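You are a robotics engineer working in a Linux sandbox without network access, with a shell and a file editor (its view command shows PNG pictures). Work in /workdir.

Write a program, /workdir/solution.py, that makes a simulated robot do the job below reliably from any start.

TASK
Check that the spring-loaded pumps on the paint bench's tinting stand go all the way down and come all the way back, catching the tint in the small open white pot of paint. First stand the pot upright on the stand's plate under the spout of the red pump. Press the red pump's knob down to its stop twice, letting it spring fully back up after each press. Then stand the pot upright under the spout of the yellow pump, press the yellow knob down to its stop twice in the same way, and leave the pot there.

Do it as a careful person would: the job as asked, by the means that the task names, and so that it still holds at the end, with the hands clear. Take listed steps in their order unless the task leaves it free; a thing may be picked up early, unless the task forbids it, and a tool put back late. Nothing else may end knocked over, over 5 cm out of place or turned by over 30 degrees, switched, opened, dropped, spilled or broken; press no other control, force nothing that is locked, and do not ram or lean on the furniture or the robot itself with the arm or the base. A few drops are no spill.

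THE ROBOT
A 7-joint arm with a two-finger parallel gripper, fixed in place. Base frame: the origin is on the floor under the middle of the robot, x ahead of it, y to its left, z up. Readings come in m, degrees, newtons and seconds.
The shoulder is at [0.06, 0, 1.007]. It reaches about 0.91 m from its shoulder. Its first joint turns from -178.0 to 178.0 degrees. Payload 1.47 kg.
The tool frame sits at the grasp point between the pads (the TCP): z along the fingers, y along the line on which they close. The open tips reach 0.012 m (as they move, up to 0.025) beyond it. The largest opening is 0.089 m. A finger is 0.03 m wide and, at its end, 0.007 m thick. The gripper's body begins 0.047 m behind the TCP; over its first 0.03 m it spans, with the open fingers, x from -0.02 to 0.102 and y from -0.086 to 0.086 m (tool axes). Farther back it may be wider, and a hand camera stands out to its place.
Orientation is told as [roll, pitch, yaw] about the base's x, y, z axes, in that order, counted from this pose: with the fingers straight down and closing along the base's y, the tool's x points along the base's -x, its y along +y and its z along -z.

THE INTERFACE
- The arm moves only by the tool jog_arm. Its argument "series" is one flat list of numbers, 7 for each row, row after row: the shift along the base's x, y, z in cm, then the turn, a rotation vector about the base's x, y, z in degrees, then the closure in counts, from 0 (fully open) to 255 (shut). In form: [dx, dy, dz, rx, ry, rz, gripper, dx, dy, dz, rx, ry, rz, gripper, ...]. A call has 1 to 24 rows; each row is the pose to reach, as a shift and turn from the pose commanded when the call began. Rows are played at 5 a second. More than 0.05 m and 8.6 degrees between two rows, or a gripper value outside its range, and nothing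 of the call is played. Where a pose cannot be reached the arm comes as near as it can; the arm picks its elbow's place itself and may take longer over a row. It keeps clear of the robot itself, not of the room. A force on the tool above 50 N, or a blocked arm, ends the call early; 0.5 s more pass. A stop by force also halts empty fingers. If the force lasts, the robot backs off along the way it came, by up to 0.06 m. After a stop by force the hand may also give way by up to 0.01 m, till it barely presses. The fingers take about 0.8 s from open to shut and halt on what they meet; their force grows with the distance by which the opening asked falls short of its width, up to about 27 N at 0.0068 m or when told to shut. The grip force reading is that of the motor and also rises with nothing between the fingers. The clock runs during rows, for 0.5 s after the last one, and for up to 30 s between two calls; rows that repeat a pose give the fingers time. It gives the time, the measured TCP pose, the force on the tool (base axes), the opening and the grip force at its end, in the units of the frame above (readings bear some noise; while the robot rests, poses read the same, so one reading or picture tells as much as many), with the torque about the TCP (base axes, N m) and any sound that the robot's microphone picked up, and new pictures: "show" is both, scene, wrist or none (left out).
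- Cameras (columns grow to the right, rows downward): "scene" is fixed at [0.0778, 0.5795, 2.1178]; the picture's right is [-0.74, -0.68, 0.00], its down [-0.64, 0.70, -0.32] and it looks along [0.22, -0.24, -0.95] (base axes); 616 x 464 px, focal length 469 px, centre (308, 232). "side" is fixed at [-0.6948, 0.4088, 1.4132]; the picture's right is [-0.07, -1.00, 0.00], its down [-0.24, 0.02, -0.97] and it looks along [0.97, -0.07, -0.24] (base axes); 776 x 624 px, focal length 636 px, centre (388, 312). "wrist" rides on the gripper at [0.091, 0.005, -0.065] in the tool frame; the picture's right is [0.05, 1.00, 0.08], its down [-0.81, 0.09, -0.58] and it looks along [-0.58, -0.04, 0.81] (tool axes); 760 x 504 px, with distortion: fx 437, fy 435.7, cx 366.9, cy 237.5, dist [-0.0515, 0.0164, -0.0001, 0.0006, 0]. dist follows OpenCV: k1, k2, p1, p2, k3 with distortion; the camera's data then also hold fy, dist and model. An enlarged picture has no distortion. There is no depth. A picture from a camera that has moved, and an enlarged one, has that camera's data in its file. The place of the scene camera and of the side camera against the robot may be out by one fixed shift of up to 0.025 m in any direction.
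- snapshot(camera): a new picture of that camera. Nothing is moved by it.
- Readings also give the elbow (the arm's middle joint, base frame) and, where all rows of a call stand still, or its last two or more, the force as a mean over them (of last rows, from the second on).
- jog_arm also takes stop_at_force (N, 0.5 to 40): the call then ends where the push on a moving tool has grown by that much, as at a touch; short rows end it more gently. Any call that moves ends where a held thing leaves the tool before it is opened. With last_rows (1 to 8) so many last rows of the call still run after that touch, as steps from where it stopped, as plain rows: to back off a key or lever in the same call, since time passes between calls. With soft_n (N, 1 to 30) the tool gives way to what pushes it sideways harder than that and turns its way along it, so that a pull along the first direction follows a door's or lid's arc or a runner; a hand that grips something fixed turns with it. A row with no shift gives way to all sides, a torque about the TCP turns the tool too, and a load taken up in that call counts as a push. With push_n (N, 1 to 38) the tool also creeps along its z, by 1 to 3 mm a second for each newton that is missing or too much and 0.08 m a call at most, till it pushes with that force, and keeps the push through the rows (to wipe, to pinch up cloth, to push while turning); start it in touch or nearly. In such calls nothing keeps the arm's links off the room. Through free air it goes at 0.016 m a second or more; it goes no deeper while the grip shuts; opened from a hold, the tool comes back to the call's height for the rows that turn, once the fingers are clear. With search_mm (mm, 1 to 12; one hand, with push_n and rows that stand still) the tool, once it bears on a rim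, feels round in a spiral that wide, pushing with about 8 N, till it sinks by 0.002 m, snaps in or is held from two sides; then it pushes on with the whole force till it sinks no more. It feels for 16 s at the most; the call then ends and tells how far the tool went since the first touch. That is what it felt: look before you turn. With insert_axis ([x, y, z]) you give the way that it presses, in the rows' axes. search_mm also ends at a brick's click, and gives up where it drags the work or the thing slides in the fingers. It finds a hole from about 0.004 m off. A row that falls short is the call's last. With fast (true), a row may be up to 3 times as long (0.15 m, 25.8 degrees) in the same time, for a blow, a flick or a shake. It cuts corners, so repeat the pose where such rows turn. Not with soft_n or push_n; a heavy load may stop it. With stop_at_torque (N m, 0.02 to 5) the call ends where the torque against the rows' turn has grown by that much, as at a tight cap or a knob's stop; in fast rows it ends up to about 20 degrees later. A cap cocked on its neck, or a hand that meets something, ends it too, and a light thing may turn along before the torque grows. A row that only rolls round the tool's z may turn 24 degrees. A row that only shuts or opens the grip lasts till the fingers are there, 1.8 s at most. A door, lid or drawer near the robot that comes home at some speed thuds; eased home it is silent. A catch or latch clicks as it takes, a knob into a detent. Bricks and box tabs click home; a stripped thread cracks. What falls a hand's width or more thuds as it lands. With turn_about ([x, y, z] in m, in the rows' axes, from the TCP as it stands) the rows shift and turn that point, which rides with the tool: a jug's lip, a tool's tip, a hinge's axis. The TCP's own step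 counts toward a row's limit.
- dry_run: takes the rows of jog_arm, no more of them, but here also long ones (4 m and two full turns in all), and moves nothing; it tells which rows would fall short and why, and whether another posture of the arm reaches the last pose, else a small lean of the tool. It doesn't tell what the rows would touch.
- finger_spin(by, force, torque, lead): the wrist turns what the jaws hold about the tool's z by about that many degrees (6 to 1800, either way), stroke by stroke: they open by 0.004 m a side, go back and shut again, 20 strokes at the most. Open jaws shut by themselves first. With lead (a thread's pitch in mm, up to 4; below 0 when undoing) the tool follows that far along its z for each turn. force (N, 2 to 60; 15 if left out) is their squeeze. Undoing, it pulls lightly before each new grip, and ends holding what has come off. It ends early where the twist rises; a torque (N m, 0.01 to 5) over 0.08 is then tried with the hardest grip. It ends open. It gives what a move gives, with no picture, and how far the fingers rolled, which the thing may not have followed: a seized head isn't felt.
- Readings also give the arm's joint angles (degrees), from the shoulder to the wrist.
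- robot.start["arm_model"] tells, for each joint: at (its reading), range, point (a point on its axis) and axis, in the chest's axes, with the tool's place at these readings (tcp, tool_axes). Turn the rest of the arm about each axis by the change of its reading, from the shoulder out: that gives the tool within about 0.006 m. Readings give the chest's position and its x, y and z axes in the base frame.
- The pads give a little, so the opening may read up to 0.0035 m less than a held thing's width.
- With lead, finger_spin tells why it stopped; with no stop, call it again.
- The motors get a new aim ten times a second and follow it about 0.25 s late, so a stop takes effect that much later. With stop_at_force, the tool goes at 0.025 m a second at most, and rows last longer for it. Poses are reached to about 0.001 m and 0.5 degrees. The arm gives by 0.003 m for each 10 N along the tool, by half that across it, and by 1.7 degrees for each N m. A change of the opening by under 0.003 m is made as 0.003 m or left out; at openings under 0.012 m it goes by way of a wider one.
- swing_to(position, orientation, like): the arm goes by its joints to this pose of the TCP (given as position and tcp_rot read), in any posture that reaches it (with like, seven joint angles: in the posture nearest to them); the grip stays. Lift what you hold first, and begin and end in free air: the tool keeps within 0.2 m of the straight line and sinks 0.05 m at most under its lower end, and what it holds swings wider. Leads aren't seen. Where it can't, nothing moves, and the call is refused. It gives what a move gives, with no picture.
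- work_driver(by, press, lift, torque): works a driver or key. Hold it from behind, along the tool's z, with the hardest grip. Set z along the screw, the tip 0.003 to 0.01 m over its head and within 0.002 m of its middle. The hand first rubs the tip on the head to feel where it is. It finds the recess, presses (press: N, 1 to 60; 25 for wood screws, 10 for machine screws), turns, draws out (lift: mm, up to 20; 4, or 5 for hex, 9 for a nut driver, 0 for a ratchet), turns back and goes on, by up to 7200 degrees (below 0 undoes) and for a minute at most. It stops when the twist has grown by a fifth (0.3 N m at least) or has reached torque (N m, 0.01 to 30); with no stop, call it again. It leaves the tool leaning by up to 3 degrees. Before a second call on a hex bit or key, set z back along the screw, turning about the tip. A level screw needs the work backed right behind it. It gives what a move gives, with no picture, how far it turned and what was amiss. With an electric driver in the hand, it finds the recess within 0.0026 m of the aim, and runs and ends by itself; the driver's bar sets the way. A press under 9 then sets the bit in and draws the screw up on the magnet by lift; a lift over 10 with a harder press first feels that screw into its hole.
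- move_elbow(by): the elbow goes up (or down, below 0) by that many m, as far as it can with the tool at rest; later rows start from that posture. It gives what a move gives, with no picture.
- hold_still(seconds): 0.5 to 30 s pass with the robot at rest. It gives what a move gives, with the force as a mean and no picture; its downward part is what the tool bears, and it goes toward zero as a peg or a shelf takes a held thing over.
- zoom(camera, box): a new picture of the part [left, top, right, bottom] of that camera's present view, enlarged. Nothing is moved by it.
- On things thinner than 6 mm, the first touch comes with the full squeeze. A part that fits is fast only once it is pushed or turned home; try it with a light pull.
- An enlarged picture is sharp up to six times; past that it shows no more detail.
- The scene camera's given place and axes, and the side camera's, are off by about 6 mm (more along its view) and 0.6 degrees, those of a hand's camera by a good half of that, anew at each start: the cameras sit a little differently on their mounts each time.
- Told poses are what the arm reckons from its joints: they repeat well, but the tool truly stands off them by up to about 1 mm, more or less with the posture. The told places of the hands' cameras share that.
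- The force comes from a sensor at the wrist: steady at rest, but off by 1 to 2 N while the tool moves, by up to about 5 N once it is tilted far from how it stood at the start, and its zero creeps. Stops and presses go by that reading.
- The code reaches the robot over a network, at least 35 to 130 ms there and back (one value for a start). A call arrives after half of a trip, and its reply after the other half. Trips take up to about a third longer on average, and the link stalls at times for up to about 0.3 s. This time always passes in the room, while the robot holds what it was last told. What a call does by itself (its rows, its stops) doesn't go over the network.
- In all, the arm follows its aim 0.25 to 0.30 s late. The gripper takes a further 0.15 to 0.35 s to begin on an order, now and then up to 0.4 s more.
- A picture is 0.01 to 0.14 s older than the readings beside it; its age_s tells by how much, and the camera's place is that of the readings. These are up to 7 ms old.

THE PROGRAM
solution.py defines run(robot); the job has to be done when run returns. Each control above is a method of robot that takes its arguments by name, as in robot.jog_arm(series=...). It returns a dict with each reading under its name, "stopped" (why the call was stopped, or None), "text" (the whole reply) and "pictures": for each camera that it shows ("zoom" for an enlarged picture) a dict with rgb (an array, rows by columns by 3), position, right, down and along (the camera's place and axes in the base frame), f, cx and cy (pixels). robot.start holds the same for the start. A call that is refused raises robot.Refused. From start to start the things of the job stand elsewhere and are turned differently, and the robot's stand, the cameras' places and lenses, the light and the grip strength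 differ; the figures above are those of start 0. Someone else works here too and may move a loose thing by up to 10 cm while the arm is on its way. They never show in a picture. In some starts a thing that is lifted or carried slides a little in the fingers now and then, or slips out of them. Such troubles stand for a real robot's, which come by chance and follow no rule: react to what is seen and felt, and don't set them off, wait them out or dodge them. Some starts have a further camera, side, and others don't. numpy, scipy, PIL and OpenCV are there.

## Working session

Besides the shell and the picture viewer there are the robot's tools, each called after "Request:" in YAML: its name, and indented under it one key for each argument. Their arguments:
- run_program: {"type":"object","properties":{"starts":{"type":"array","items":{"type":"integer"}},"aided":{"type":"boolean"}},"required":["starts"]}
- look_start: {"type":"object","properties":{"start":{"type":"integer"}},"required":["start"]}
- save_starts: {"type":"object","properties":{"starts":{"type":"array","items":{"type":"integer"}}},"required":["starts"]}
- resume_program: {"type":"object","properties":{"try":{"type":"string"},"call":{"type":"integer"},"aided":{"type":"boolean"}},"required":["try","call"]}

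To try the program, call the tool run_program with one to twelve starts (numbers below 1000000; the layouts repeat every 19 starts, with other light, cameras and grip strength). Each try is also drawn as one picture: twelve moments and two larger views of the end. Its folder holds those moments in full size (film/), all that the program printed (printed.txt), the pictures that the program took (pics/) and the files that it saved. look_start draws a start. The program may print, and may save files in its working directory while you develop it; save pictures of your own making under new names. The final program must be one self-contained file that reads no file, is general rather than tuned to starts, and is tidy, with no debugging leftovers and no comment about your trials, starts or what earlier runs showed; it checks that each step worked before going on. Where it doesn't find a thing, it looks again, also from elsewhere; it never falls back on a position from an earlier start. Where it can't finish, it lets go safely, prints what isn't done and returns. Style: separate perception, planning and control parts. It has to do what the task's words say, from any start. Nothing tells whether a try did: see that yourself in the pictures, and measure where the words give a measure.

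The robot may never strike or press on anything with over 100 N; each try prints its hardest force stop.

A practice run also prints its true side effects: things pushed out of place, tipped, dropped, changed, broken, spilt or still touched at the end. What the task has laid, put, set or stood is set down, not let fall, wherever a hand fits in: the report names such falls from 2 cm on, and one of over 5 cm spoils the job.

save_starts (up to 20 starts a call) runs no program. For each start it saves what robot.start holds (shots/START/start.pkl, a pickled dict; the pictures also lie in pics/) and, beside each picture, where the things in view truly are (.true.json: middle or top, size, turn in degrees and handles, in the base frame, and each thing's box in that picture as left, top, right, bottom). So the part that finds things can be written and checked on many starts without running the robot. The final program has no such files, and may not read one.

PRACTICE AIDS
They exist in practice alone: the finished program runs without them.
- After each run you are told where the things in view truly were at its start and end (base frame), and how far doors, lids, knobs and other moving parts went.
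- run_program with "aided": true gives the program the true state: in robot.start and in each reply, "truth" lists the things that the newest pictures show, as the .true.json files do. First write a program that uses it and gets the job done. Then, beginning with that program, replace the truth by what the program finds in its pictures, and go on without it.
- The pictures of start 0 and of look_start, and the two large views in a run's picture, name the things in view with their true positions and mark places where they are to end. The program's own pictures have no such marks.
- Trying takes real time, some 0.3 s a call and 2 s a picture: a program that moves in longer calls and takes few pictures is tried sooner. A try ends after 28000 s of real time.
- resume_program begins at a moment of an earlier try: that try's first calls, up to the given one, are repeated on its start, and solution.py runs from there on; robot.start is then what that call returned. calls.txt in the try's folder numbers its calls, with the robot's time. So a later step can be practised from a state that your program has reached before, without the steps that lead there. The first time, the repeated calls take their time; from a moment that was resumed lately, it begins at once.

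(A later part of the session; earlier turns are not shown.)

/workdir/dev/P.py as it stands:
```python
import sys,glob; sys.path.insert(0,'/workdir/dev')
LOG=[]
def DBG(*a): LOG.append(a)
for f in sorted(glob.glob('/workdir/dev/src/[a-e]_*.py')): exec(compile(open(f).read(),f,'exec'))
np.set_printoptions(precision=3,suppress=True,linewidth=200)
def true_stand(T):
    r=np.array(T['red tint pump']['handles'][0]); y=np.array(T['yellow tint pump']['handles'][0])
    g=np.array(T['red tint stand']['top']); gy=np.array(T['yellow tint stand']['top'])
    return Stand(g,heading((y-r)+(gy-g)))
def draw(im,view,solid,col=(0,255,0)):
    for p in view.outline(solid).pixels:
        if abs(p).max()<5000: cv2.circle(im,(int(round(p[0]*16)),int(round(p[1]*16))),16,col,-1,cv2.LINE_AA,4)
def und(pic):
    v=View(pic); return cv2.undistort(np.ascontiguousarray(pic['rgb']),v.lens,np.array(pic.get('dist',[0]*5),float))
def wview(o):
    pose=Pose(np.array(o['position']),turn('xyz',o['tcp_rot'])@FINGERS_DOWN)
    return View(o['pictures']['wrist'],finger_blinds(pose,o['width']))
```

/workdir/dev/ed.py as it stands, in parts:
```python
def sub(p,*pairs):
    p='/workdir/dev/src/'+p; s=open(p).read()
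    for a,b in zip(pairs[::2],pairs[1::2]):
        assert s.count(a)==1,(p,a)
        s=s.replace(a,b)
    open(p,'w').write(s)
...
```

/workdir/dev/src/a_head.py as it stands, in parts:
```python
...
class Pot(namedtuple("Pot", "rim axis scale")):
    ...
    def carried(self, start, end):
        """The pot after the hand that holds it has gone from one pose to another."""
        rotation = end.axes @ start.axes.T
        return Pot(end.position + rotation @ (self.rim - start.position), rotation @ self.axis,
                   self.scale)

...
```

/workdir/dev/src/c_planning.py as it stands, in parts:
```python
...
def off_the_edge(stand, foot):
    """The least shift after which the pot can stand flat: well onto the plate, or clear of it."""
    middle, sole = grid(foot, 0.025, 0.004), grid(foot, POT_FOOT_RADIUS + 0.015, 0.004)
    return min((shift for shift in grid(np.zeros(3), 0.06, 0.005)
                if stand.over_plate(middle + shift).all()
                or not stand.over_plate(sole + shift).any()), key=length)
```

```bash
cd /workdir && wc -l dev/src/*.py && cat dev/build.py && cat dev/src/a_head.py dev/src/b_perception.py
```

```text
  139 dev/src/a_head.py
  277 dev/src/b_perception.py
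  169 dev/src/c_planning.py
  139 dev/src/d_control.py
  215 dev/src/e_job.py
   26 dev/src/z_debug.py
  965 total
import sys,glob,re
s=''.join(open(f).read() for f in sorted(glob.glob('/workdir/dev/src/[a-e]_*.py')))
if 'debug' in sys.argv:
    s+=open('/workdir/dev/src/z_debug.py').read()
    for f in sys.argv[2:]: s+=open(f).read()
else: s=re.sub(r'(?m)^ *DBG\(.*\n','',s)
open('/workdir/solution.py','w').write(s); compile(s,'s','exec'); print(len(s.splitlines()),'lines')
"""Work the red and the yellow tint pump twice each, catching the tint in the white pot.

The parts are: the shapes of the things, perception (outlines of those shapes fitted to
pictures), planning (poses and routes), control (moving, holding, pressing) and the job.
Lengths are in metres, angles in degrees, forces in newtons.
"""
from collections import namedtuple
from contextlib import suppress
from itertools import islice, product
from operator import itemgetter

import cv2
import numpy as np
from scipy.ndimage import map_coordinates
from scipy.spatial.transform import Rotation

UP = np.array([0.0, 0.0, 1.0])
SHOULDER = np.array([0.06, 0.0, 1.007])
FINGERS_DOWN = np.diag([-1.0, 1.0, -1.0])

Pose = namedtuple("Pose", "position axes")


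class Unfinished(Exception):
    """A step of the job cannot be done."""


def turn(axis, angle):
    return Rotation.from_euler(axis, angle, degrees=True).as_matrix()


def heading(vector):
    return np.degrees(np.arctan2(vector[1], vector[0]))


def bearing(point):
    return heading(point - SHOULDER)


def length(vectors):
    return np.linalg.norm(vectors, axis=-1)


def unit(vectors):
    return vectors / np.maximum(length(vectors), 1e-9)[..., None]


def grid(centre, radius, step):
    """Points of a level disc."""
    ticks = np.arange(-radius, radius + step / 2, step)
    offsets = np.stack(np.meshgrid(ticks, ticks, [0.0]), -1).reshape(-1, 3)
    return centre + offsets[length(offsets) <= radius]


# ------------------------------------------------------------------ shapes

BENCH_HEIGHT = 0.88  # roughly; only where the search for the stand begins
POT_HEIGHT, POT_FOOT_RADIUS, POT_RIM_RADIUS, POT_FLARE = 0.09, 0.037, 0.0445, 5.0
UPRIGHT = 5.0  # a pot that seems tilted by less stands flat

# The stand's frame lies on its plate under the red spout: x along the pumps, y to the wall.
PUMPS = ("red", "yellow", "black")
PUMP_PITCH, SPOUT_REACH = 0.17, 0.16
PLATE = np.array([[-0.09, -0.10, -0.015], [0.43, 0.21, 0.0]])
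BLOCK = np.array([[-0.09, 0.11, 0.0], [0.43, 0.21, 0.185]])
CAN_HEIGHT, CAN_RADIUS = 0.07, 0.04
KNOB_TOP, KNOB_HEIGHT, KNOB_RADIUS, KNOB_STROKE = 0.31, 0.015, 0.019, 0.013
SPOUT_TIP, SPOUT_BEND, SPOUT_RADIUS = 0.185, 0.302, 0.004

Solid = namedtuple("Solid", "colour foot axis height foot_radius top_radius")


class Pot(namedtuple("Pot", "rim axis scale")):
    """The pot, by the middle of its rim."""

    @property
    def foot(self):
        return self.rim - self.axis * POT_HEIGHT * self.scale

    @property
    def tilt(self):
        return np.degrees(np.arccos(min(self.axis[2], 1.0)))

    @property
    def lowest(self):
        return self.foot[2] - POT_FOOT_RADIUS * length(self.axis[:2])

    def stood_on(self, foot):
        return Pot(foot + POT_HEIGHT * self.scale * UP, UP, self.scale)

    def carried(self, start, end):
        """The pot after the hand that holds it has gone from one pose to another."""
        rotation = end.axes @ start.axes.T
        return Pot(end.position + rotation @ (self.rim - start.position), rotation @ self.axis,
                   self.scale)

    def stands_at(self, target, tolerance):
        return self.tilt < UPRIGHT and length((self.rim - target)[:2]) < tolerance

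    def solid(self):
        sizes = np.array([POT_HEIGHT, POT_FOOT_RADIUS, POT_RIM_RADIUS]) * self.scale
        return Solid("white", self.foot, self.axis, *sizes)


class Stand(namedtuple("Stand", "origin yaw")):
    """The tinting stand, by its frame."""

    @property
    def facing(self):
        """The heading from the robot's side towards the wall."""
        return self.yaw + 90

    def at(self, x, y, z):
        return self.origin + turn("z", self.yaw) @ [x, y, z]

    def local(self, points):
        return (points - self.origin) @ turn("z", self.yaw)

    def by_pump(self, pump, x=0.0, y=0.0, z=0.0):
        """A point counted from the plate under that pump's spout."""
        return self.at(PUMPS.index(pump) * PUMP_PITCH + x, y, z)

    def can(self, pump):
        foot = self.by_pump(pump, 0, SPOUT_REACH, BLOCK[1, 2])
        return Solid(pump, foot, UP, CAN_HEIGHT, CAN_RADIUS, CAN_RADIUS)

    def knob(self, pump, sunk=0.0):
        foot = self.by_pump(pump, 0, SPOUT_REACH, KNOB_TOP - KNOB_HEIGHT - sunk)
        return Solid(pump, foot, UP, KNOB_HEIGHT, KNOB_RADIUS, KNOB_RADIUS)

    def over_plate(self, points):
        flat = self.local(points)[..., :2]
        return ((flat > PLATE[0, :2]) & (flat < PLATE[1, :2])).all(-1)

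    def ground(self, points):
        """The points of the plate or of the bench that lie under these."""
        level = self.origin[2] + np.where(self.over_plate(points), 0.0, PLATE[0, 2])
        return points + (level - points[..., 2])[..., None] * UP

# -------------------------------------------------------------- perception

OUTLINE_NOISE = 0.00015  # of a whole outline, after averaging along it

Outline = namedtuple("Outline", "pixels normals shares")


class View:
    """A picture without distortion, as maps of how red, yellow and white each pixel is."""

    def __init__(self, picture, blinds=(), error=(0, 0, 0)):
        """Blinds: sets of points whose hulls hide the view. Error: of the camera's told place."""
        self.axes = np.array([picture[key] for key in ("right", "down", "along")], float)
        self.eye = np.array(picture["position"], float) - self.axes.T @ error
        self.focal = picture["f"]
        self.lens = np.array([[self.focal, 0, picture["cx"]],
                              [0, picture.get("fy", self.focal), picture["cy"]], [0, 0, 1]], float)
        rgb = np.asarray(picture["rgb"], np.float32)
        layers = np.dstack([rgb, np.ones_like(rgb[..., 0])])
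        layers = cv2.undistort(layers, self.lens, np.array(picture.get("dist", [0] * 5), float))
        self.open = (layers[..., 3] > 0.99).astype(np.uint8)
        for points in blinds:
            cv2.fillConvexPoly(self.open, cv2.convexHull(self.project(points).astype(np.int32)), 0)
        red, green, blue, _ = cv2.split(cv2.GaussianBlur(layers, (0, 0), 0.8))
        brightest = np.maximum.reduce([red, green, blue]) + 20
        self.maps = {"red": (red - np.maximum(green, blue)) / brightest,
                     "yellow": (np.minimum(red, green) - blue) / brightest,
                     "white": np.minimum.reduce([red, green, blue]) / (2 * np.median(brightest))}

    def project(self, points):
        rays = (points - self.eye) @ (self.lens @ self.axes).T
        return rays[..., :2] / np.maximum(rays[..., 2:], 1e-3)

    def pixels_per_metre(self, points):
        return self.focal / length(points - self.eye)

    def shows(self, pixels):
        return map_coordinates(self.open, [pixels[..., 1], pixels[..., 0]], order=0) > 0

    def read(self, colour, pixels):
        return map_coordinates(self.maps[colour], [pixels[..., 1], pixels[..., 0]],
                               order=1, mode="nearest")

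    def outline(self, solid, count=12):
        """The silhouette of a solid, which may have many feet at once."""
        to_eye = self.eye - solid.foot
        rise = to_eye @ solid.axis
        across = to_eye - rise[..., None] * solid.axis
        flare = solid.top_radius - solid.foot_radius
        cosine = (solid.foot_radius + flare * rise / solid.height) / (length(across) + 1e-9)
        side = np.arccos(np.clip(cosine, -1, 1))[..., None]
        over_top = 2 * (np.pi * (rise > solid.height)[..., None] - side)
        line, arc = [(np.arange(n) + 0.5) / n for n in (count, 2 * count)]
        angles = np.concatenate([side * (2 * arc - 1), side + 0 * line,
                                 side + over_top * arc, -side + 0 * line], -1)[..., None]
        levels = np.concatenate([0 * arc, line, 1 + 0 * arc, 1 - line])[:, None]
        front = unit(across)[..., None, :]
        spokes = np.cos(angles) * front + np.sin(angles) * np.cross(solid.axis, front)
        points = (solid.foot[..., None, :] + levels * solid.height * solid.axis
                  + (solid.foot_radius + flare * levels) * spokes)
        pixels = self.project(points)
        along = np.roll(pixels, -1, -2) - np.roll(pixels, 1, -2)
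        shares = length(along) * ((side > 0) | (levels[:, 0] == 1)) + 1e-9
        return Outline(pixels, unit(along[..., ::-1] * [-1, 1]),
                       shares / shares.sum(-1, keepdims=True))


def stands_out(view, solid, slack):
    """From 0 to 1, how well a patch of the solid's colour fills its outline and ends there."""
    pixels, normals, shares = view.outline(solid, 5)
    step = normals * (slack * view.pixels_per_metre(solid.foot))[..., None, None]
    middle = (pixels * shares[..., None]).sum(-2, keepdims=True)
    inner, outer, core = pixels - step, pixels + step, (pixels + 2 * middle) / 3
    within = np.minimum(view.read(solid.colour, inner), view.read(solid.colour, core))
    contrast = np.tanh((within - view.read(solid.colour, outer)) / 0.2)
    return (contrast * shares * (view.shows(inner) & view.shows(outer))).sum(-1)


def best_places(view, solid, feet, slack, count):
    """The few distinct feet at which the solid stands out most, each with its score."""
    feet = feet[view.shows(view.project(feet + solid.axis * solid.height))]
    if not len(feet):
        return []
    scores = stands_out(view, solid._replace(foot=feet), slack)
    places = []
    while len(places) < count and scores.max() > 0.15:
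        foot = feet[scores.argmax()]
        places.append((foot, scores.max()))
        scores[length(feet - foot) < solid.top_radius] = 0
    return places


def find_edges(view, solid, reach):
    """The outline moved onto the nearby edges of its colour; shares are zero where none is."""
    pixels, normals, shares = view.outline(solid)
    span = max(3, int(reach * view.pixels_per_metre(solid.foot)))
    offsets = np.arange(-span, span + 0.1, 0.25)
    probes = pixels[:, None] + offsets[:, None] * normals[:, None]
    inner, outer = probes - normals[:, None], probes + normals[:, None]
    drops = view.read(solid.colour, inner) - view.read(solid.colour, outer)
    drops *= view.shows(inner) & view.shows(outer)
    best = (drops * (1 - 0.5 * (offsets / span) ** 2)).argmax(1)
    each = np.arange(len(best))
    clear = np.clip(drops[each, best] / 0.015 - 0.5, 0, 1) * view.shows(pixels)
    return Outline(probes[each, best], normals, shares * clear)


def fit(view, model, guess, spread):
    """Adjust the numbers of a model (numbers -> solids) till its outlines lie on edges.

    Returns them, and the share of the outlines in view that the picture bears out.
    """
    guess, spread = np.array(guess, float), np.array(spread, float)

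    def misses(change, edges):
        solids = model(guess + change * spread)
        return np.concatenate([((view.outline(solid).pixels - edge.pixels) * edge.normals).sum(1)
                               / view.pixels_per_metre(solid.foot)
                               for solid, edge in zip(solids, edges)])

    change, steps = np.zeros(len(guess)), np.eye(len(guess))
    for reach in (0.012, 0.008, 0.005, 0.003, 0.002):
        edges = [find_edges(view, solid, reach) for solid in model(guess + change * spread)]
        shares = np.concatenate([edge.shares for edge in edges])
        for tolerance in (reach, reach / 2, reach / 4):
            miss = misses(change, edges)
            slopes = np.array([misses(change + step / 100, edges) - miss for step in steps]) * 100
            weighted = slopes * shares / (1 + (miss / tolerance) ** 2) / OUTLINE_NOISE ** 2
            change -= np.linalg.solve(weighted @ slopes.T + steps, weighted @ miss + change)
    numbers = guess + change * spread
    outlines = [view.outline(solid) for solid in model(numbers)]
    shown = sum(max(line.shares @ view.shows(line.pixels), 0.55) for line in outlines)
    return numbers, shares[np.abs(misses(change, edges)) < 0.0012].sum() / shown


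def spot_stand(view):
    """A rough stand from a red and a yellow can that stand side by side, or None."""
    feet = grid(np.array([*SHOULDER[:2], BENCH_HEIGHT - PLATE[0, 2] + BLOCK[1, 2]]), 0.9, 0.008)
    any_stand = Stand(np.zeros(3), 0.0)
    reds, yellows = [best_places(view, any_stand.can(pump), feet, 0.01, 4) for pump in PUMPS[:2]]
    best, best_score = None, 0.0
    for (red, red_score), (yellow, yellow_score) in product(reds, yellows):
        stand = Stand((red + yellow) / 2, heading(yellow - red))
        stand = stand._replace(origin=stand.at(-PUMP_PITCH / 2, -SPOUT_REACH, -BLOCK[1, 2]))
        side_by_side = abs(length(yellow - red) - PUMP_PITCH) < 0.035
        faces_robot = unit(stand.local(SHOULDER))[1] < -0.6
        if side_by_side and faces_robot and red_score * yellow_score > best_score:
            best, best_score = stand, red_score * yellow_score
    return best


def find_stand(view):
    """The stand whose red and yellow cans and knobs fit a near view, or None."""
    rough = spot_stand(view)
    if rough is None:
        return None

    def model(numbers):
        stand = Stand(numbers[:3], numbers[3])
        return [part(pump) for pump in PUMPS[:2] for part in (stand.can, stand.knob)]

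    numbers, support = fit(view, model, [*rough.origin, rough.yaw], [0.02, 0.02, 0.02, 5])
    DBG('stand', numbers, support)
    return Stand(numbers[:3], numbers[3]) if support > 0.6 else None


def merge_sightings(sightings):
    """The stand on which all views agree, and the camera's error of place (in its axes)."""
    pumps = np.array([PUMP_PITCH / 2, SPOUT_REACH, BLOCK[1, 2]])
    rows = [np.hstack([np.eye(3), view.axes.T]) for view, _ in sightings]
    seen = [stand.at(*pumps) for _, stand in sightings]
    error_is_small = np.hstack([np.zeros((3, 3)), np.diag([0.3, 0.3, 0.15])])
    solution = np.linalg.lstsq(np.vstack([*rows, error_is_small]),
                               np.concatenate([*seen, np.zeros(3)]), rcond=None)[0]
    yaw = heading(sum(stand.at(1, 0, 0) - stand.origin for _, stand in sightings))
    return Stand(solution[:3] - turn("z", yaw) @ pumps, yaw), solution[3:]


def spout_offset(sightings, pump):
    """Where a spout hangs, counted from its usual place, by the two edges of its tube.

    The sightings are views, each with the stand as it shows it.
    """
    offsets = grid(np.zeros(3), 0.02, 0.001)
    tubes = offsets[:, None] + np.linspace(SPOUT_TIP + 0.005, SPOUT_BEND - 0.02, 20)[:, None] * UP
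    scores = np.zeros(len(offsets))
    for (view, stand), side in product(sightings, (-1, 1)):
        points = stand.by_pump(pump) + tubes
        outwards = side * unit(np.cross(UP, view.eye - points))
        inner, outer = [view.project(points + outwards * (SPOUT_RADIUS + step))
                        for step in (-0.001, 0.001)]
        edge = np.abs(view.read("white", inner) - view.read("white", outer))
        scores += (np.tanh(edge / 0.05) * view.shows(inner) * view.shows(outer)).mean(1)
    DBG('spout', offsets[scores.argmax()], np.median(scores) / 2 / len(sightings), scores.max() / 2 / len(sightings))
    return offsets[scores.argmax()]


def fit_pot(view, guess, spread):
    """How well the view bears out a pot like the guess, and the pot as fitted.

    The spread tells how unsure its place, its height, its tilt and its size are.
    """
    def pot_of(numbers):
        return Pot(numbers[:3], unit(guess.axis + [*numbers[3:5], 0]), numbers[5])

    numbers, support = fit(view, lambda numbers: [pot_of(numbers).solid()],
                           [*guess.rim, 0, 0, guess.scale], np.repeat(spread, [2, 1, 2, 1]))
    return support, pot_of(numbers)


def measure_pot(view, foot):
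    """Like fit_pot for a pot that stands near that foot: upright, unless it clearly is not."""
    guess = Pot(foot, UP, 1.0).stood_on(foot)
    upright, tilted = [fit_pot(view, guess, (0.02, 0.005, tilt, 0.015)) for tilt in (0.004, 0.1)]
    support, pot = upright if upright[0] > tilted[0] - 0.1 else tilted
    plausible = abs(pot.scale - 1) < 0.07 and abs(pot.foot[2] - foot[2]) < 0.02
    return support * plausible, pot


def find_pot(view, stand, near, radius):
    """The pot that stands on the bench or the plate around a point, or None."""
    feet = stand.ground(grid(near, radius, 0.006))
    likely = [foot for foot, _ in best_places(view, Pot(near, UP, 1.0).solid(), feet, 0.007, 4)]
    support, pot = max((measure_pot(view, foot) for foot in (near, *likely)), key=itemgetter(0))
    DBG('pot', pot.rim, pot.tilt, pot.scale, support, 0)
    return pot if support > 0.7 else None


def confirm_pot(view, pot):
    """The pot as a close view shows it, or None if it is no longer where it was."""
    support, seen = fit_pot(view, pot, (0.005, 0.003, 0.01, 0.005))
    DBG('pot', seen.rim - pot.rim, seen.tilt, seen.scale, support, 1)
    return seen if support > 0.7 and length(seen.rim - pot.rim) < 0.006 else None


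def pot_sag(view, pot):
    """How much lower the carried pot hangs than it should; zero if the view does not tell."""
    fits = [fit_pot(view, pot._replace(rim=pot.rim - drop * UP), (0.005, 0.01, 0.05, 0.001))
            for drop in (0.0, 0.01, 0.02)]
    support, seen = max(fits, key=itemgetter(0))
    DBG('sag', (pot.lowest - seen.lowest) * 1000, seen.tilt, support)
    return pot.lowest - seen.lowest if support > 0.7 else 0.0


def knob_depth(view, stand, pump):
    """How far the view shows a knob to be sunk into its can, or None."""
    def model(numbers):
        moved = stand._replace(origin=numbers[:3])
        return [moved.can(pump), moved.knob(pump, numbers[3])]

    numbers, support = fit(view, model, [*stand.origin, 0], [0.005, 0.005, 0.005, 0.01])
    DBG('knob', numbers, support)
    return numbers[3] if support > 0.55 else None


def stop_felt(trace):
    """Whether the last newtons of a press (rows of height and push) gained no more depth."""
    heights, pushes = np.transpose(trace)
    return ((pushes < pushes[-1] - 4) & (heights < heights[-1] + 0.0006)).any()


def stroke_felt(trace):
    """How far a press went on after it met the knob's spring."""
    heights, pushes = np.transpose(trace)
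    free = np.flatnonzero(pushes < 1)[-1]
    return heights[free:free + 2].mean() - heights[-1]


def finger_blinds(pose, width):
    """For each finger, corners of the space that it and its links fill."""
    sections = [(0.025 - 1.2 * width ** 2, -0.003, 0.012), (-0.015, -0.003, 0.03),
                (-0.04, -0.003, 0.06)]
    corners = np.array([(x, width / 2 + y, z) for z, *ys in sections for y in ys
                        for x in (-0.018, 0.018)])
    return [pose.position + corners * [1, side, 1] @ pose.axes.T for side in (-1, 1)]
```

```bash
cd /workdir && cat dev/src/c_planning.py dev/src/d_control.py
```

```text
# ---------------------------------------------------------------- planning

MARGIN = 0.012  # kept between the hand and the stand
CARRY_HEIGHT = 0.014  # of the pot's foot over the plate
CARRY_STAGE = 0.03  # too short to tip over a pot whose foot has caught on something
PRESS_POINT = np.array([-0.014, 0.0, 0.0215])  # the shut fingers' lowest edge, in the tool frame

# The hand as balls (x, y, z, radius) in the tool frame: fingers, links, camera, wrist.
HAND = np.array([(0, y, 0.005, 0.017) for y in (-0.02, 0.02)]
                + [(0, y, -0.025, 0.02) for y in (-0.035, 0.035)]
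                + [(0, y, -0.065, 0.022) for y in (-0.055, -0.02, 0.02, 0.055)]
                + [(0.085, y, -0.07, 0.022) for y in (-0.04, 0, 0.04)]
                + [(0, 0, z, 0.04) for z in (-0.11, -0.14)]
                + [(0, 0, z, 0.05) for z in (-0.18, -0.22, -0.26)])


def tool_axes(head, lean=0.0, cant=0.0, roll=0.0):
    """Fingers leaning out towards a heading; at roll 0 the camera is under them, at 180 on top."""
    return turn("z", head) @ turn("x", cant) @ turn("y", -lean) @ FINGERS_DOWN @ turn("z", roll)


def shifted(pose, shift):
    return Pose(pose.position + shift, pose.axes)


def difference(start, end):
    """The shift and the rotation vector that lead from one pose to another."""
    rotation = Rotation.from_matrix(end.axes @ start.axes.T)
    return end.position - start.position, rotation.as_rotvec(degrees=True)


def between(start, end, part):
    shift, rotation = difference(start, end)
    return Pose(start.position + part * shift,
                Rotation.from_rotvec(part * rotation, degrees=True).as_matrix() @ start.axes)


def clearance(stand, pose):
    """The least distance from the hand to the stand's block, pumps and spouts."""
    balls = stand.local(pose.position + HAND[:, :3] @ pose.axes.T)
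    boxes = [(*BLOCK, 0.0)]
    for x in PUMP_PITCH * np.arange(len(PUMPS)):
        boxes += [((x, 0, SPOUT_TIP), (x, 0, SPOUT_BEND), SPOUT_RADIUS),
                  ((x, 0, SPOUT_BEND), (x, SPOUT_REACH, SPOUT_BEND), SPOUT_RADIUS),
                  ((x, SPOUT_REACH, 0), (x, SPOUT_REACH, KNOB_TOP - CAN_RADIUS), CAN_RADIUS)]
    return min((length(balls - np.clip(balls, low, high)) - rounding - HAND[:, 3]).min()
               for low, high, rounding in boxes)


def routes(stand, start, end):
    """Ways from one pose to another that keep off the stand, the most direct first."""
    margin = min(2 * MARGIN, clearance(stand, start) - 0.002, clearance(stand, end) - 0.002)
    detours = [stand.at(0, -back, up) - stand.origin for back, up in
               ((0.04, 0), (0, 0.05), (0.04, 0.05), (0.08, 0.03), (0.04, 0.1), (0.12, 0.06))]
    ways = [[end]] + [[shifted(between(start, end, part), detour), end]
                      for detour in detours for part in (0.5, 0.15, 0.85)]
    for way in ways:
        if all(clearance(stand, between(a, b, part)) >= margin
               for a, b in zip([start, *way], way) for part in np.linspace(0, 1, 20)):
            yield way


def aimed(camera, target, axes, distance):
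    """The pose whose camera (its pose in the tool frame) sees a target just above the fingers."""
    sight = axes @ camera.axes @ turn("x", 7) @ UP
    return Pose(target - distance * sight - axes @ camera.position, axes)


def aloft(head, lean, roll, radius=0.28):
    """A pose high up and near the robot, facing a heading."""
    return Pose(SHOULDER + turn("z", head) @ [radius, 0, 0.31], tool_axes(head, lean, 0, roll))


def outlook(camera, head):
    """A pose from which the camera, on top of the hand, overlooks the bench."""
    camera_tilt = np.degrees(np.arccos(camera.axes[2, 2]))
    return aloft(head, 36 + camera_tilt, 180, 0.36)


def survey_poses(stand, camera):
    """Views of the red and the yellow pump from well-spread sides."""
    target = stand.at(PUMP_PITCH / 2, 0.09, 0.24)
    return [aimed(camera, target, tool_axes(stand.facing + head, lean, 0, roll), distance)
            for head, lean, roll, distance in
            ((22, 62, 180, 0.37), (0, 48, 90, 0.41), (-5, 25, 25, 0.41), (10, 40, 60, 0.41))]


def bench_places(stand):
    """Where to look for the pot: beside the stand, before it, and at its far end."""
    return [stand.ground(stand.at(x, y, 0)) for x, y in
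            ((-0.2, -0.07), (-0.42, -0.1), (0.0, -0.12), (-0.25, 0.12), (0.2, -0.08),
             (-0.45, 0.1), (0.45, -0.12))]


def pot_view_poses(camera, foot):
    """Poses that look down at a place from the side from which the pot is taken."""
    return [aimed(camera, foot + 0.06 * UP, tool_axes(bearing(foot) + head, lean), distance)
            for head, lean, distance in
            ((-30, 20, 0.34), (-45, 15, 0.36), (-30, 28, 0.28), (-30, 5, 0.32), (-55, 25, 0.3))]


def pump_view_poses(stand, camera, pump):
    """Poses that show a pump's knob, its spout and the plate under it from the side."""
    target = stand.by_pump(pump, 0, SPOUT_REACH / 2, 0.18)
    return [aimed(camera, target, tool_axes(stand.facing + head, lean, 0, roll), distance)
            for head, lean, roll, distance in ((0, 42, 90, 0.39), (-10, 45, 80, 0.43))]


def press_poses(stand, pump):
    """Poses with the shut fingers on top of a knob, the most upright first."""
    knob = stand.by_pump(pump, 0, SPOUT_REACH, KNOB_TOP)
    leaning = [tool_axes(bearing(knob), lean, 0, 180) for lean in range(24, 64, 4)]
    return [Pose(knob - axes @ PRESS_POINT, axes) for axes in leaning]


class Pinch(namedtuple("Pinch", "side lean head")):
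    """A hold on the pot's wall, with one finger inside it and well above the paint.

    The side is 1 for the wall to the right of the heading and -1 for that to its left.
    """

    def on(self, pot):
        tipping = np.cross(UP, pot.axis) * (pot.tilt > UPRIGHT)
        frame = Rotation.from_rotvec(tipping).as_matrix() @ turn("z", self.head)
        axes = frame @ tool_axes(0, self.lean, self.side * POT_FLARE)
        wall = POT_RIM_RADIUS * pot.scale - 0.0035
        pads = pot.rim + frame @ [0.0025, -self.side * wall, -0.01]
        return Pose(pads - 0.012 * axes[:, 2], axes)


def drawn_out(pose):
    """A pinch's pose moved up and back till the fingers are just clear of the rim."""
    return shifted(pose, 0.025 * UP - 0.021 * pose.axes[:, 2])


def pinches(stand, pot, sides=(1, -1), leans=(35, 45)):
    """The holds on a pot for which the stand leaves room, the handiest first."""
    for lean, side, head in product(leans, sides, (-30, -45, -18, -60, -75, -5)):
        pinch = Pinch(side, lean, bearing(pot.rim) + head)
        pose = pinch.on(pot)
        if min(clearance(stand, pose), clearance(stand, drawn_out(pose))) > MARGIN:
            yield pinch


def carry_route(stand, pot, pinch, end):
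    """The hand's way with the pot, in short stages: low over the plate, round the block."""
    upright = pinch.on(pot._replace(axis=UP))
    above = shifted(end, CARRY_HEIGHT * UP)
    way = [shifted(upright, (above.position[2] - upright.position[2]) * UP)]
    behind = stand.local(pot.rim)[1]
    if behind > 0.04:
        way.append(shifted(way[0], stand.at(0, -behind, 0) - stand.origin))
    level = (route for route in routes(stand, way[-1], above)
             if route[0].position[2] < above.position[2] + 0.01)
    way += next(level, [above])
    stages = way[:1]
    for a, b in zip(way, way[1:]):
        count = 1 + int(length(b.position - a.position) / CARRY_STAGE)
        stages += [between(a, b, (k + 1) / count) for k in range(count)]
    return stages


def off_the_edge(stand, foot):
    """The least shift after which the pot can stand flat: well onto the plate, or clear of it."""
    middle, sole = grid(foot, 0.025, 0.004), grid(foot, POT_FOOT_RADIUS + 0.015, 0.004)
    return min((shift for shift in grid(np.zeros(3), 0.06, 0.005)
                if stand.over_plate(middle + shift).all()
                or not stand.over_plate(sole + shift).any()), key=length)

# ----------------------------------------------------------------- control

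OPEN, AJAR, SHUT = 0, 150, 255
ROW_TIME, ROW_TURN, MOST_ROWS = 0.2, 8.0, 24
FREE_SPEED, CARRY_SPEED, TOUCH_SPEED = 0.15, 0.03, 0.015
SPARE_REACH = 0.022
MOST_PRESS_FORCE = 43.0


class Arm:
    """The robot's controls, in terms of poses."""

    def __init__(self, robot):
        self.robot = robot
        self.state = robot.start
        self.closure = OPEN
        self.force_zero = 0.0
        self.camera_error = np.zeros(3)
        view, (position, axes) = View(robot.start["pictures"]["wrist"]), self.pose
        self.camera = Pose(axes.T @ (view.eye - position), axes.T @ view.axes.T)

    @property
    def pose(self):
        return Pose(np.array(self.state["position"], float),
                    turn("xyz", self.state["tcp_rot"]) @ FINGERS_DOWN)

    @property
    def height(self):
        return self.state["position"][2]

    @property
    def width(self):
        return self.state["width"]

    @property
    def push(self):
        """The upward force on the tool."""
        return self.state.get("mean force", self.state["contact_force"])[2] - self.force_zero

    @property
    def holds_pot(self):
        return self.closure == SHUT and 0.0015 < self.width < 0.02

    def series(self, steps):
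        return [float(number) for shift, rotation in steps
                for number in (*(100 * shift), *rotation, self.closure)]

    def jog(self, steps, **options):
        """Play (shift, rotation) steps; tells whether nothing stopped them."""
        self.state = self.robot.jog_arm(series=self.series(steps), **options)
        return not self.state["stopped"]

    def can_follow(self, way):
        """Whether the arm can go along these poses and still have some reach to spare."""
        beyond = shifted(way[-1], SPARE_REACH * unit(way[-1].position - SHOULDER))
        steps = [difference(self.pose, pose) for pose in (*way, beyond)]
        return "would fall short" not in self.robot.dry_run(series=self.series(steps))

    def move(self, goal, speed=FREE_SPEED, **options):
        """Go straight to a pose, easing in and out; tells whether the hand got there."""
        shift, rotation = difference(self.pose, goal)
        count = 2 + int(1.5 * max(length(shift) / (speed * ROW_TIME), length(rotation) / ROW_TURN))
        parts = np.linspace(0, 1, count + 1)
        parts = parts ** 2 * (3 - 2 * parts)
        for first in range(0, count, MOST_ROWS):
            rows = parts[first + 1:first + 1 + MOST_ROWS] - parts[first]
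            if not self.jog([(part * shift, part * rotation) for part in rows], **options):
                return False
        return length(goal.position - self.pose.position) < 0.008

    def rise(self, height, **options):
        """Go up (or down) from the commanded pose and rest; tells whether nothing stopped it."""
        count = 1 + int(abs(height) / 0.004)
        parts = np.minimum(np.arange(1, count + 4) / count, 1)
        return self.jog([(part * height * UP, np.zeros(3)) for part in parts], **options)

    def zero_force(self):
        self.rise(0)
        self.force_zero += self.push

    def grip(self, closure):
        self.closure = closure
        self.rise(0)

    def look(self):
        self.rise(0, show="wrist")
        blinds = finger_blinds(self.pose, self.width)
        return View(self.state["pictures"]["wrist"], blinds, self.camera_error)

    @property
    def elbow_rise(self):
        """With the arm reaching out: 1 with the elbow on top, 0 with it out to the side."""
        _, pitch, roll = np.radians(self.state["joint angles"][:3])
        return np.sign(pitch) * np.cos(roll)

    def brace(self):
        """Swing the elbow out to the side, where the arm gives least under a downward push."""
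        for drop in (0.01, 0.02, 0.03) * 4:
            if self.elbow_rise > 0.45:
                self.state = self.robot.move_elbow(by=-drop)

    def unbrace(self):
        for _ in range(3):
            if self.elbow_rise < 0.75:
                self.state = self.robot.move_elbow(by=0.1)

    def relax(self):
        """Take a posture that is far from the joints' ends; the tool needs free air all round."""
        like = [bearing(self.pose.position), -35, 0, 100, 0, 90, -60]
        self.state = self.robot.swing_to(position=self.state["position"],
                                         orientation=self.state["tcp_rot"], like=like)

    def set_down(self):
        """Lower the held pot till its ground has taken its weight; tells whether it has."""
        if self.push < -1:
            self.move(shifted(self.pose, -0.06 * UP), TOUCH_SPEED, stop_at_force=2)
        self.rise(0)
        for _ in range(30):
            if self.push > -0.3:
                return True
            self.rise(-0.001)
        return False

    def press(self):
        """From just over a knob, push it down and let it come up; tells whether it bottomed."""
        self.zero_force()
        start = self.height
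        trace, depth = [(start, 0.0)], 0.0
        while not stop_felt(trace) and self.push < MOST_PRESS_FORCE and self.height > start - 0.04:
            step = 0.004 if 3 < self.push < 25 else 0.0025
            if not self.rise(-step):
                depth = start - self.height
                break
            depth += step
            trace.append((self.height, self.push))
            DBG('step', stroke_felt(trace) * 1000, self.push, stop_felt(trace))
        self.rise(depth)
        return stroke_felt(trace) > KNOB_STROKE * (0.6 if stop_felt(trace) else 0.92)
```

```bash
cd /workdir && cat dev/src/e_job.py; cat dev/summ.py; cat dev/ed.py
```

```text
# --------------------------------------------------------------------- job

PRESSES = 2
WELL_PLACED, UNDER_SPOUT = 0.008, 0.015  # of the pot's middle from the spout's line
ATTEMPTS = 12


class Job:
    def __init__(self, robot):
        self.arm = Arm(robot)
        self.scene = View(robot.start["pictures"]["scene"])
        self.stand = None
        self.targets = {}
        self.pot_place = None
        self.presses_left = {pump: PRESSES for pump in PUMPS[:2]}

    def do(self):
        self.survey()
        for pump in self.presses_left:
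            self.stand_pot_under(pump)
            self.work_pump(pump)

    def go_to(self, poses, then=()):
        """Go to the first of these poses that has a clear way in reach; gives it, or None.

        Poses that are to follow then have to be in reach as well.
        """
        for pose in poses:
            if clearance(self.stand, pose) < 0.005:
                continue
            ways = islice(routes(self.stand, self.arm.pose, pose), 3)
            way = next((way for way in ways if self.arm.can_follow([*way, *then])), None)
            if way and all(self.arm.move(step) for step in way):
                return pose
        return None

    def reach(self, poses):
        """Like go_to, with a second try from a fresh posture."""
        pose = self.go_to(poses)
        if pose is None and self.withdraw():
            self.arm.relax()
            pose = self.go_to(poses)
        return pose

    def look_round(self):
        """Find the stand with the hand's camera, first where the scene camera suggests."""
        arm = self.arm
        hint = spot_stand(self.scene)
        ahead = bearing(hint.at(PUMP_PITCH / 2, SPOUT_REACH, 0)) if hint else 0.0
        unwinding = 90 if arm.state["joint angles"][6] < 0 else 270
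        halfway = aloft((bearing(arm.pose.position) + ahead) / 2, 10, unwinding)
        if not (arm.move(shifted(arm.pose, 0.07 * UP)) and arm.move(halfway)):
            arm.relax()
        for head in (ahead, ahead - 15, ahead + 15, 0, 25, 50, 70, 12, -25, -50, -70):
            if not arm.move(outlook(arm.camera, head)):
                arm.relax()
            view = arm.look()
            stand = find_stand(view)
            if stand:
                return view, stand
        raise Unfinished("the tinting stand was not found")

    def survey(self):
        """Measure the stand and its spouts, and with them the error of the hand's camera."""
        sightings = [self.look_round()]
        self.stand = sightings[0][1]
        for pose in survey_poses(self.stand, self.arm.camera):
            if len(sightings) < 4 and self.go_to([pose]):
                view = self.arm.look()
                stand = find_stand(view)
                if stand and length(stand.origin - self.stand.origin) < 0.04:
                    sightings.append((view, stand))
        if len(sightings) < 2:
            raise Unfinished("the tinting stand was not seen from a second side")
        self.stand, self.arm.camera_error = merge_sightings(sightings)
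        DBG('merged', self.stand.origin, self.stand.yaw, self.arm.camera_error)
        self.targets = {pump: self.stand.by_pump(pump) + spout_offset(sightings, pump)
                        for pump in self.presses_left}

    def search_pot(self):
        """Look for the pot where it last was, then all over the bench, then from other sides."""
        places = bench_places(self.stand)
        if self.pot_place is not None:
            places.insert(0, self.pot_place)
        for first, place in product((0, 1), places):
            if self.reach(pot_view_poses(self.arm.camera, place)[first:]):
                pot = find_pot(self.arm.look(), self.stand, place, 0.3)
                if pot:
                    self.pot_place = pot.foot
                    return pot
        raise Unfinished("no standing pot was found")

    def close_in(self, pot, target, skip):
        """Bring the fingers over the pot's wall, passing over the first few holds.

        Gives the pinch and the pose in which that pinch puts the pot on the target.
        """
        placed = pot.stood_on(target)
        holds = list(pinches(self.stand, pot))
        for pinch in holds[skip:] + holds[:skip]:
            end = next(pinches(self.stand, placed, [pinch.side], [pinch.lean]), None)
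            if end and self.go_to([drawn_out(pinch.on(pot))], then=[pinch.on(pot)]):
                DBG('pinch', pinch.side, pinch.lean, pinch.head - bearing(pot.rim))
                return pinch, end.on(placed)
        raise Unfinished("the hand cannot get at the pot")

    def carry(self, pot, stages):
        """Carry the gripped pot; if it slides in the fingers, stop over the nearest flat ground."""
        arm = self.arm
        gripped, width = arm.pose, arm.width
        for stage in stages:
            arrived = arm.move(stage, CARRY_SPEED, stop_at_force=8)
            sag = pot_sag(arm.look(), pot.carried(gripped, arm.pose))
            hangs_free = arrived and arm.push < -1.5
            if not hangs_free or sag > CARRY_HEIGHT / 2 or abs(arm.width - width) > 0.002:
                aside = off_the_edge(self.stand, pot.carried(gripped, arm.pose).foot)
                DBG('SLID', sag, arm.push, width, arm.width, aside)
                if arm.holds_pot and length(aside) > 0.001:
                    for shift in (max(sag, 0.01) * UP, aside):
                        arm.move(shifted(arm.pose, shift), CARRY_SPEED, stop_at_force=8)
                return

    def let_go(self):
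        """Set down what is held and draw the fingers out of the pot; empty ones open last."""
        arm = self.arm
        if arm.holds_pot:
            if not arm.set_down():
                raise Unfinished("nothing takes the pot's weight")
            arm.grip(AJAR)
        self.pot_place = self.stand.ground(arm.pose.position)
        arm.move(drawn_out(arm.pose), CARRY_SPEED)
        arm.grip(AJAR)

    def move_pot(self, pot, target, skip):
        """One attempt to pick the pot up and stand it on the target."""
        arm = self.arm
        pinch, end = self.close_in(pot, target, skip)
        pot = confirm_pot(arm.look(), pot)
        if pot is None:
            return
        arm.zero_force()
        if arm.move(pinch.on(pot), TOUCH_SPEED, stop_at_force=4):
            arm.grip(SHUT)
        if arm.holds_pot:
            self.carry(pot, carry_route(self.stand, pot, pinch, end))
        self.let_go()

    def stand_pot_under(self, pump):
        target = self.targets[pump]
        self.arm.grip(AJAR)
        tried = []
        while len(tried) < ATTEMPTS:
            pot = self.search_pot()
            if pot.stands_at(target, WELL_PLACED if len(tried) < 6 else UNDER_SPOUT):
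                return
            in_vain = sum(length(pot.rim - rim) < 0.004 for rim in tried)
            self.move_pot(pot, target, skip=in_vain // 2)
            tried.append(pot.rim)
        raise Unfinished(f"the pot could not be stood under the {pump} spout")

    def inspect(self, pump):
        """See that the pot is under the spout, or put it back; gives how far the knob is sunk."""
        for _ in range(3):
            for pose in pump_view_poses(self.stand, self.arm.camera, pump):
                if self.reach([pose]):
                    view = self.arm.look()
                    pot = find_pot(view, self.stand, self.targets[pump], 0.03)
                    depth = knob_depth(view, self.stand, pump)
                    if pot and pot.stands_at(self.targets[pump], UNDER_SPOUT) and depth is not None:
                        return depth
            self.stand_pot_under(pump)
        raise Unfinished(f"the {pump} pump was not seen with the pot under its spout")

    def press_knob(self, pump):
        """One press; tells whether the knob went down to its stop."""
        arm = self.arm
        arm.grip(SHUT)
        hover = self.reach([shifted(pose, 0.03 * UP) for pose in press_poses(self.stand, pump)])
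        if not hover:
            raise Unfinished(f"the {pump} knob is out of reach")
        arm.brace()
        bottomed = arm.move(shifted(hover, -0.022 * UP), CARRY_SPEED) and arm.press()
        DBG('pressed', bottomed)
        arm.move(hover, CARRY_SPEED)
        arm.unbrace()
        return bottomed

    def work_pump(self, pump):
        at_rest = self.inspect(pump)
        for _ in range(2 * PRESSES):
            if self.press_knob(pump):
                self.presses_left[pump] -= 1
            if self.inspect(pump) > at_rest + 0.002:
                raise Unfinished(f"the {pump} knob did not come all the way back")
            if not self.presses_left[pump]:
                return
        raise Unfinished(f"the {pump} knob does not go down to its stop")

    def withdraw(self):
        """Put down whatever is held and take the hand up and away from the bench."""
        if self.arm.holds_pot:
            self.let_go()
        head = bearing(self.arm.pose.position)
        return self.stand and self.go_to([aloft(head, 20, roll) for roll in (90, 0, 180)])


def run(robot):
    job = Job(robot)
    try:
        job.do()
        print("Done: both pumps went down to their stops and came back twice.")
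    except (Unfinished, robot.Refused) as reason:
        print(f"Not done: {reason}. Presses still to make: {job.presses_left}.")
        with suppress(Unfinished, robot.Refused):
            job.withdraw()
import sys,re,glob,pickle,os
sys.path.insert(0,'/workdir/dev')
from P import *
num=lambda s:[float(x) for x in re.findall(r'-?\d+\.?\d*(?:e-?\d+)?',s)]
for d in sorted(sum([glob.glob(f'/workdir/runs/{a}*') for a in sys.argv[1:]],[]),key=os.path.getmtime):
    L=open(d+'/printed.txt').read().splitlines(); L=[l for l in L if l.strip(' -.')]
    print('==',os.path.basename(d),'L%d'%(int(d.split('start')[-1])%19),L[-1][:150] if not L[-1].startswith('Done') else 'Done',end=' ')
    try: T=pickle.load(open(d+'/rec.pkl','rb'))[-1][2]; ts=true_stand(T)
    except Exception: ts=None
    out=[]
    for l in L:
        if '# merged' in l:
            v=num(l)
            if ts: out.append(f'standerr {np.round(ts.local(np.array(v[:3]))*1000)} {v[3]-ts.yaw:.1f}')
        if '# spout' in l: v=num(l); out.append(f'sp {np.hypot(*v[:2])*1000:.0f}/{v[-1]:.2f}')
    out.append('stand '+' '.join('%.2f'%num(l)[-1] for l in L if '# stand' in l))
    ps=[num(l) for l in L if '# pot' in l]; ks=[num(l) for l in L if '# knob' in l]; ss=np.array([num(l) for l in L if '# sag' in l])
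    if ps: out.append('pot n%d sup %.2f'%(len(ps),min(p[-2] for p in ps)))
    if len(ss): out.append('sag %.0f..%.0f tilt %.0f sup %.2f'%(ss[:,0].min(),ss[:,0].max(),ss[:,1].max(),ss[:,2].min()))
    if ks: out.append('knob '+' '.join('%.1f'%(k[3]*1000) for k in ks)+' sup %.2f'%min(k[-1] for k in ks))
    print(' | '.join(out)); out=[]; q=None; Q=[]; st=None
    for l in L:
        m=re.search(r' q (\[[^]]*\])',l)
        if m: q=eval(m.group(1)); Q.append(q)
        if '# step' in l: st=num(l); st=f'{st[0]:.1f}mm {st[1]:.0f}N {q[2]}/{q[3]} {l.split()[-1][0]}'
        if '# pressed' in l: out.append(f'{st}{l.split()[-1][0]}')
    if Q: print('  ',' | '.join(out),'maxq',np.abs(Q).max(0),'braces',sum('/brace' in l for l in L))
    for l in L:
        if ('STOP' in l and not ('set_down/move' in l and 'as was asked' in l)) or 'sound' in l or 'Error' in l or 'SLID' in l: print('    !',re.sub(r' T \[[^]]*\]','',l)[:260])
def sub(p,*pairs):
    p='/workdir/dev/src/'+p; s=open(p).read()
    for a,b in zip(pairs[::2],pairs[1::2]):
        assert s.count(a)==1,(p,a)
        s=s.replace(a,b)
    open(p,'w').write(s)
def cut(p,a,b):
    s=open('/workdir/dev/src/'+p).read(); i=s.index(a); return s[i:s.index(b,i)] if b else s[i:]
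```

```bash
cd /workdir/dev && python - <<'E'
from ed import *
sub('e_job.py',"""                aside = off_the_edge(self.stand, pot.carried(gripped, arm.pose).foot)
""","""                print("The pot does not hang as it was gripped: setting it down to grip it anew.")
                aside = off_the_edge(self.stand, pot.carried(gripped, arm.pose).foot)
""")
E
cat src/z_debug.py; cd .. && python dev/build.py debug
```

```text
import pickle as _pk, sys as _sys, traceback as _tb
np.set_printoptions(precision=4,suppress=True,linewidth=250,legacy='1.25')
def DBG(*a): print('   #',*[round(x,3) if isinstance(x,float) else x for x in a])
class _Rec:
    def __init__(s,r): s.r=r; s.start=r.start; s.Refused=r.Refused; s.rec=[]; s.T={}; s.n=0; s.note('start',r.start)
    def note(s,tag,o):
        s.T.update({t['name']:t for t in o.get('truth',[])}); pot=s.T.get('tinting pot',{})
        if 'position' in o and 'dry' not in tag:
            print(s.n,tag,o['t'],o['position'],'F',o.get('mean force',o['contact_force']),'T',o['wrist_torque'],'w',o['width'],'q',[int(a) for a in o['joint angles']],*(('pot',pot.get('centre'),pot.get('tilt'),[t['now'] for t in s.T.values() if 'now' in t]) if pot else ()),*[(k,o[k]) for k in o if 'sound' in k or 'heard' in k],'STOP '+o['stopped'] if o['stopped'] else '')
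        elif 'would fall short' in o: print(s.n,tag,'SHORT',o['text'][:200].replace('\n',' '))
        if o.get('pictures'): s.rec.append((tag,o,dict(s.T)))
    def __getattr__(s,name):
        def f(**k):
            o=getattr(s.r,name)(**k); s.n+=1
            st=[x.name for x in _tb.extract_stack()[:-1] if not x.name.startswith('<') and x.name not in('jog',)]
            s.note(('dry ' if name=='dry_run' else '')+'/'.join(st[-3:]),o); return o
        return f
_run=run
def run(robot):
    r=_Rec(robot)
    try: _run(r)
    except Exception: print(_tb.format_exc())
    _pk.dump(r.rec,open('rec.pkl','wb'))
    print(' '*2000+'.')
966 lines
```

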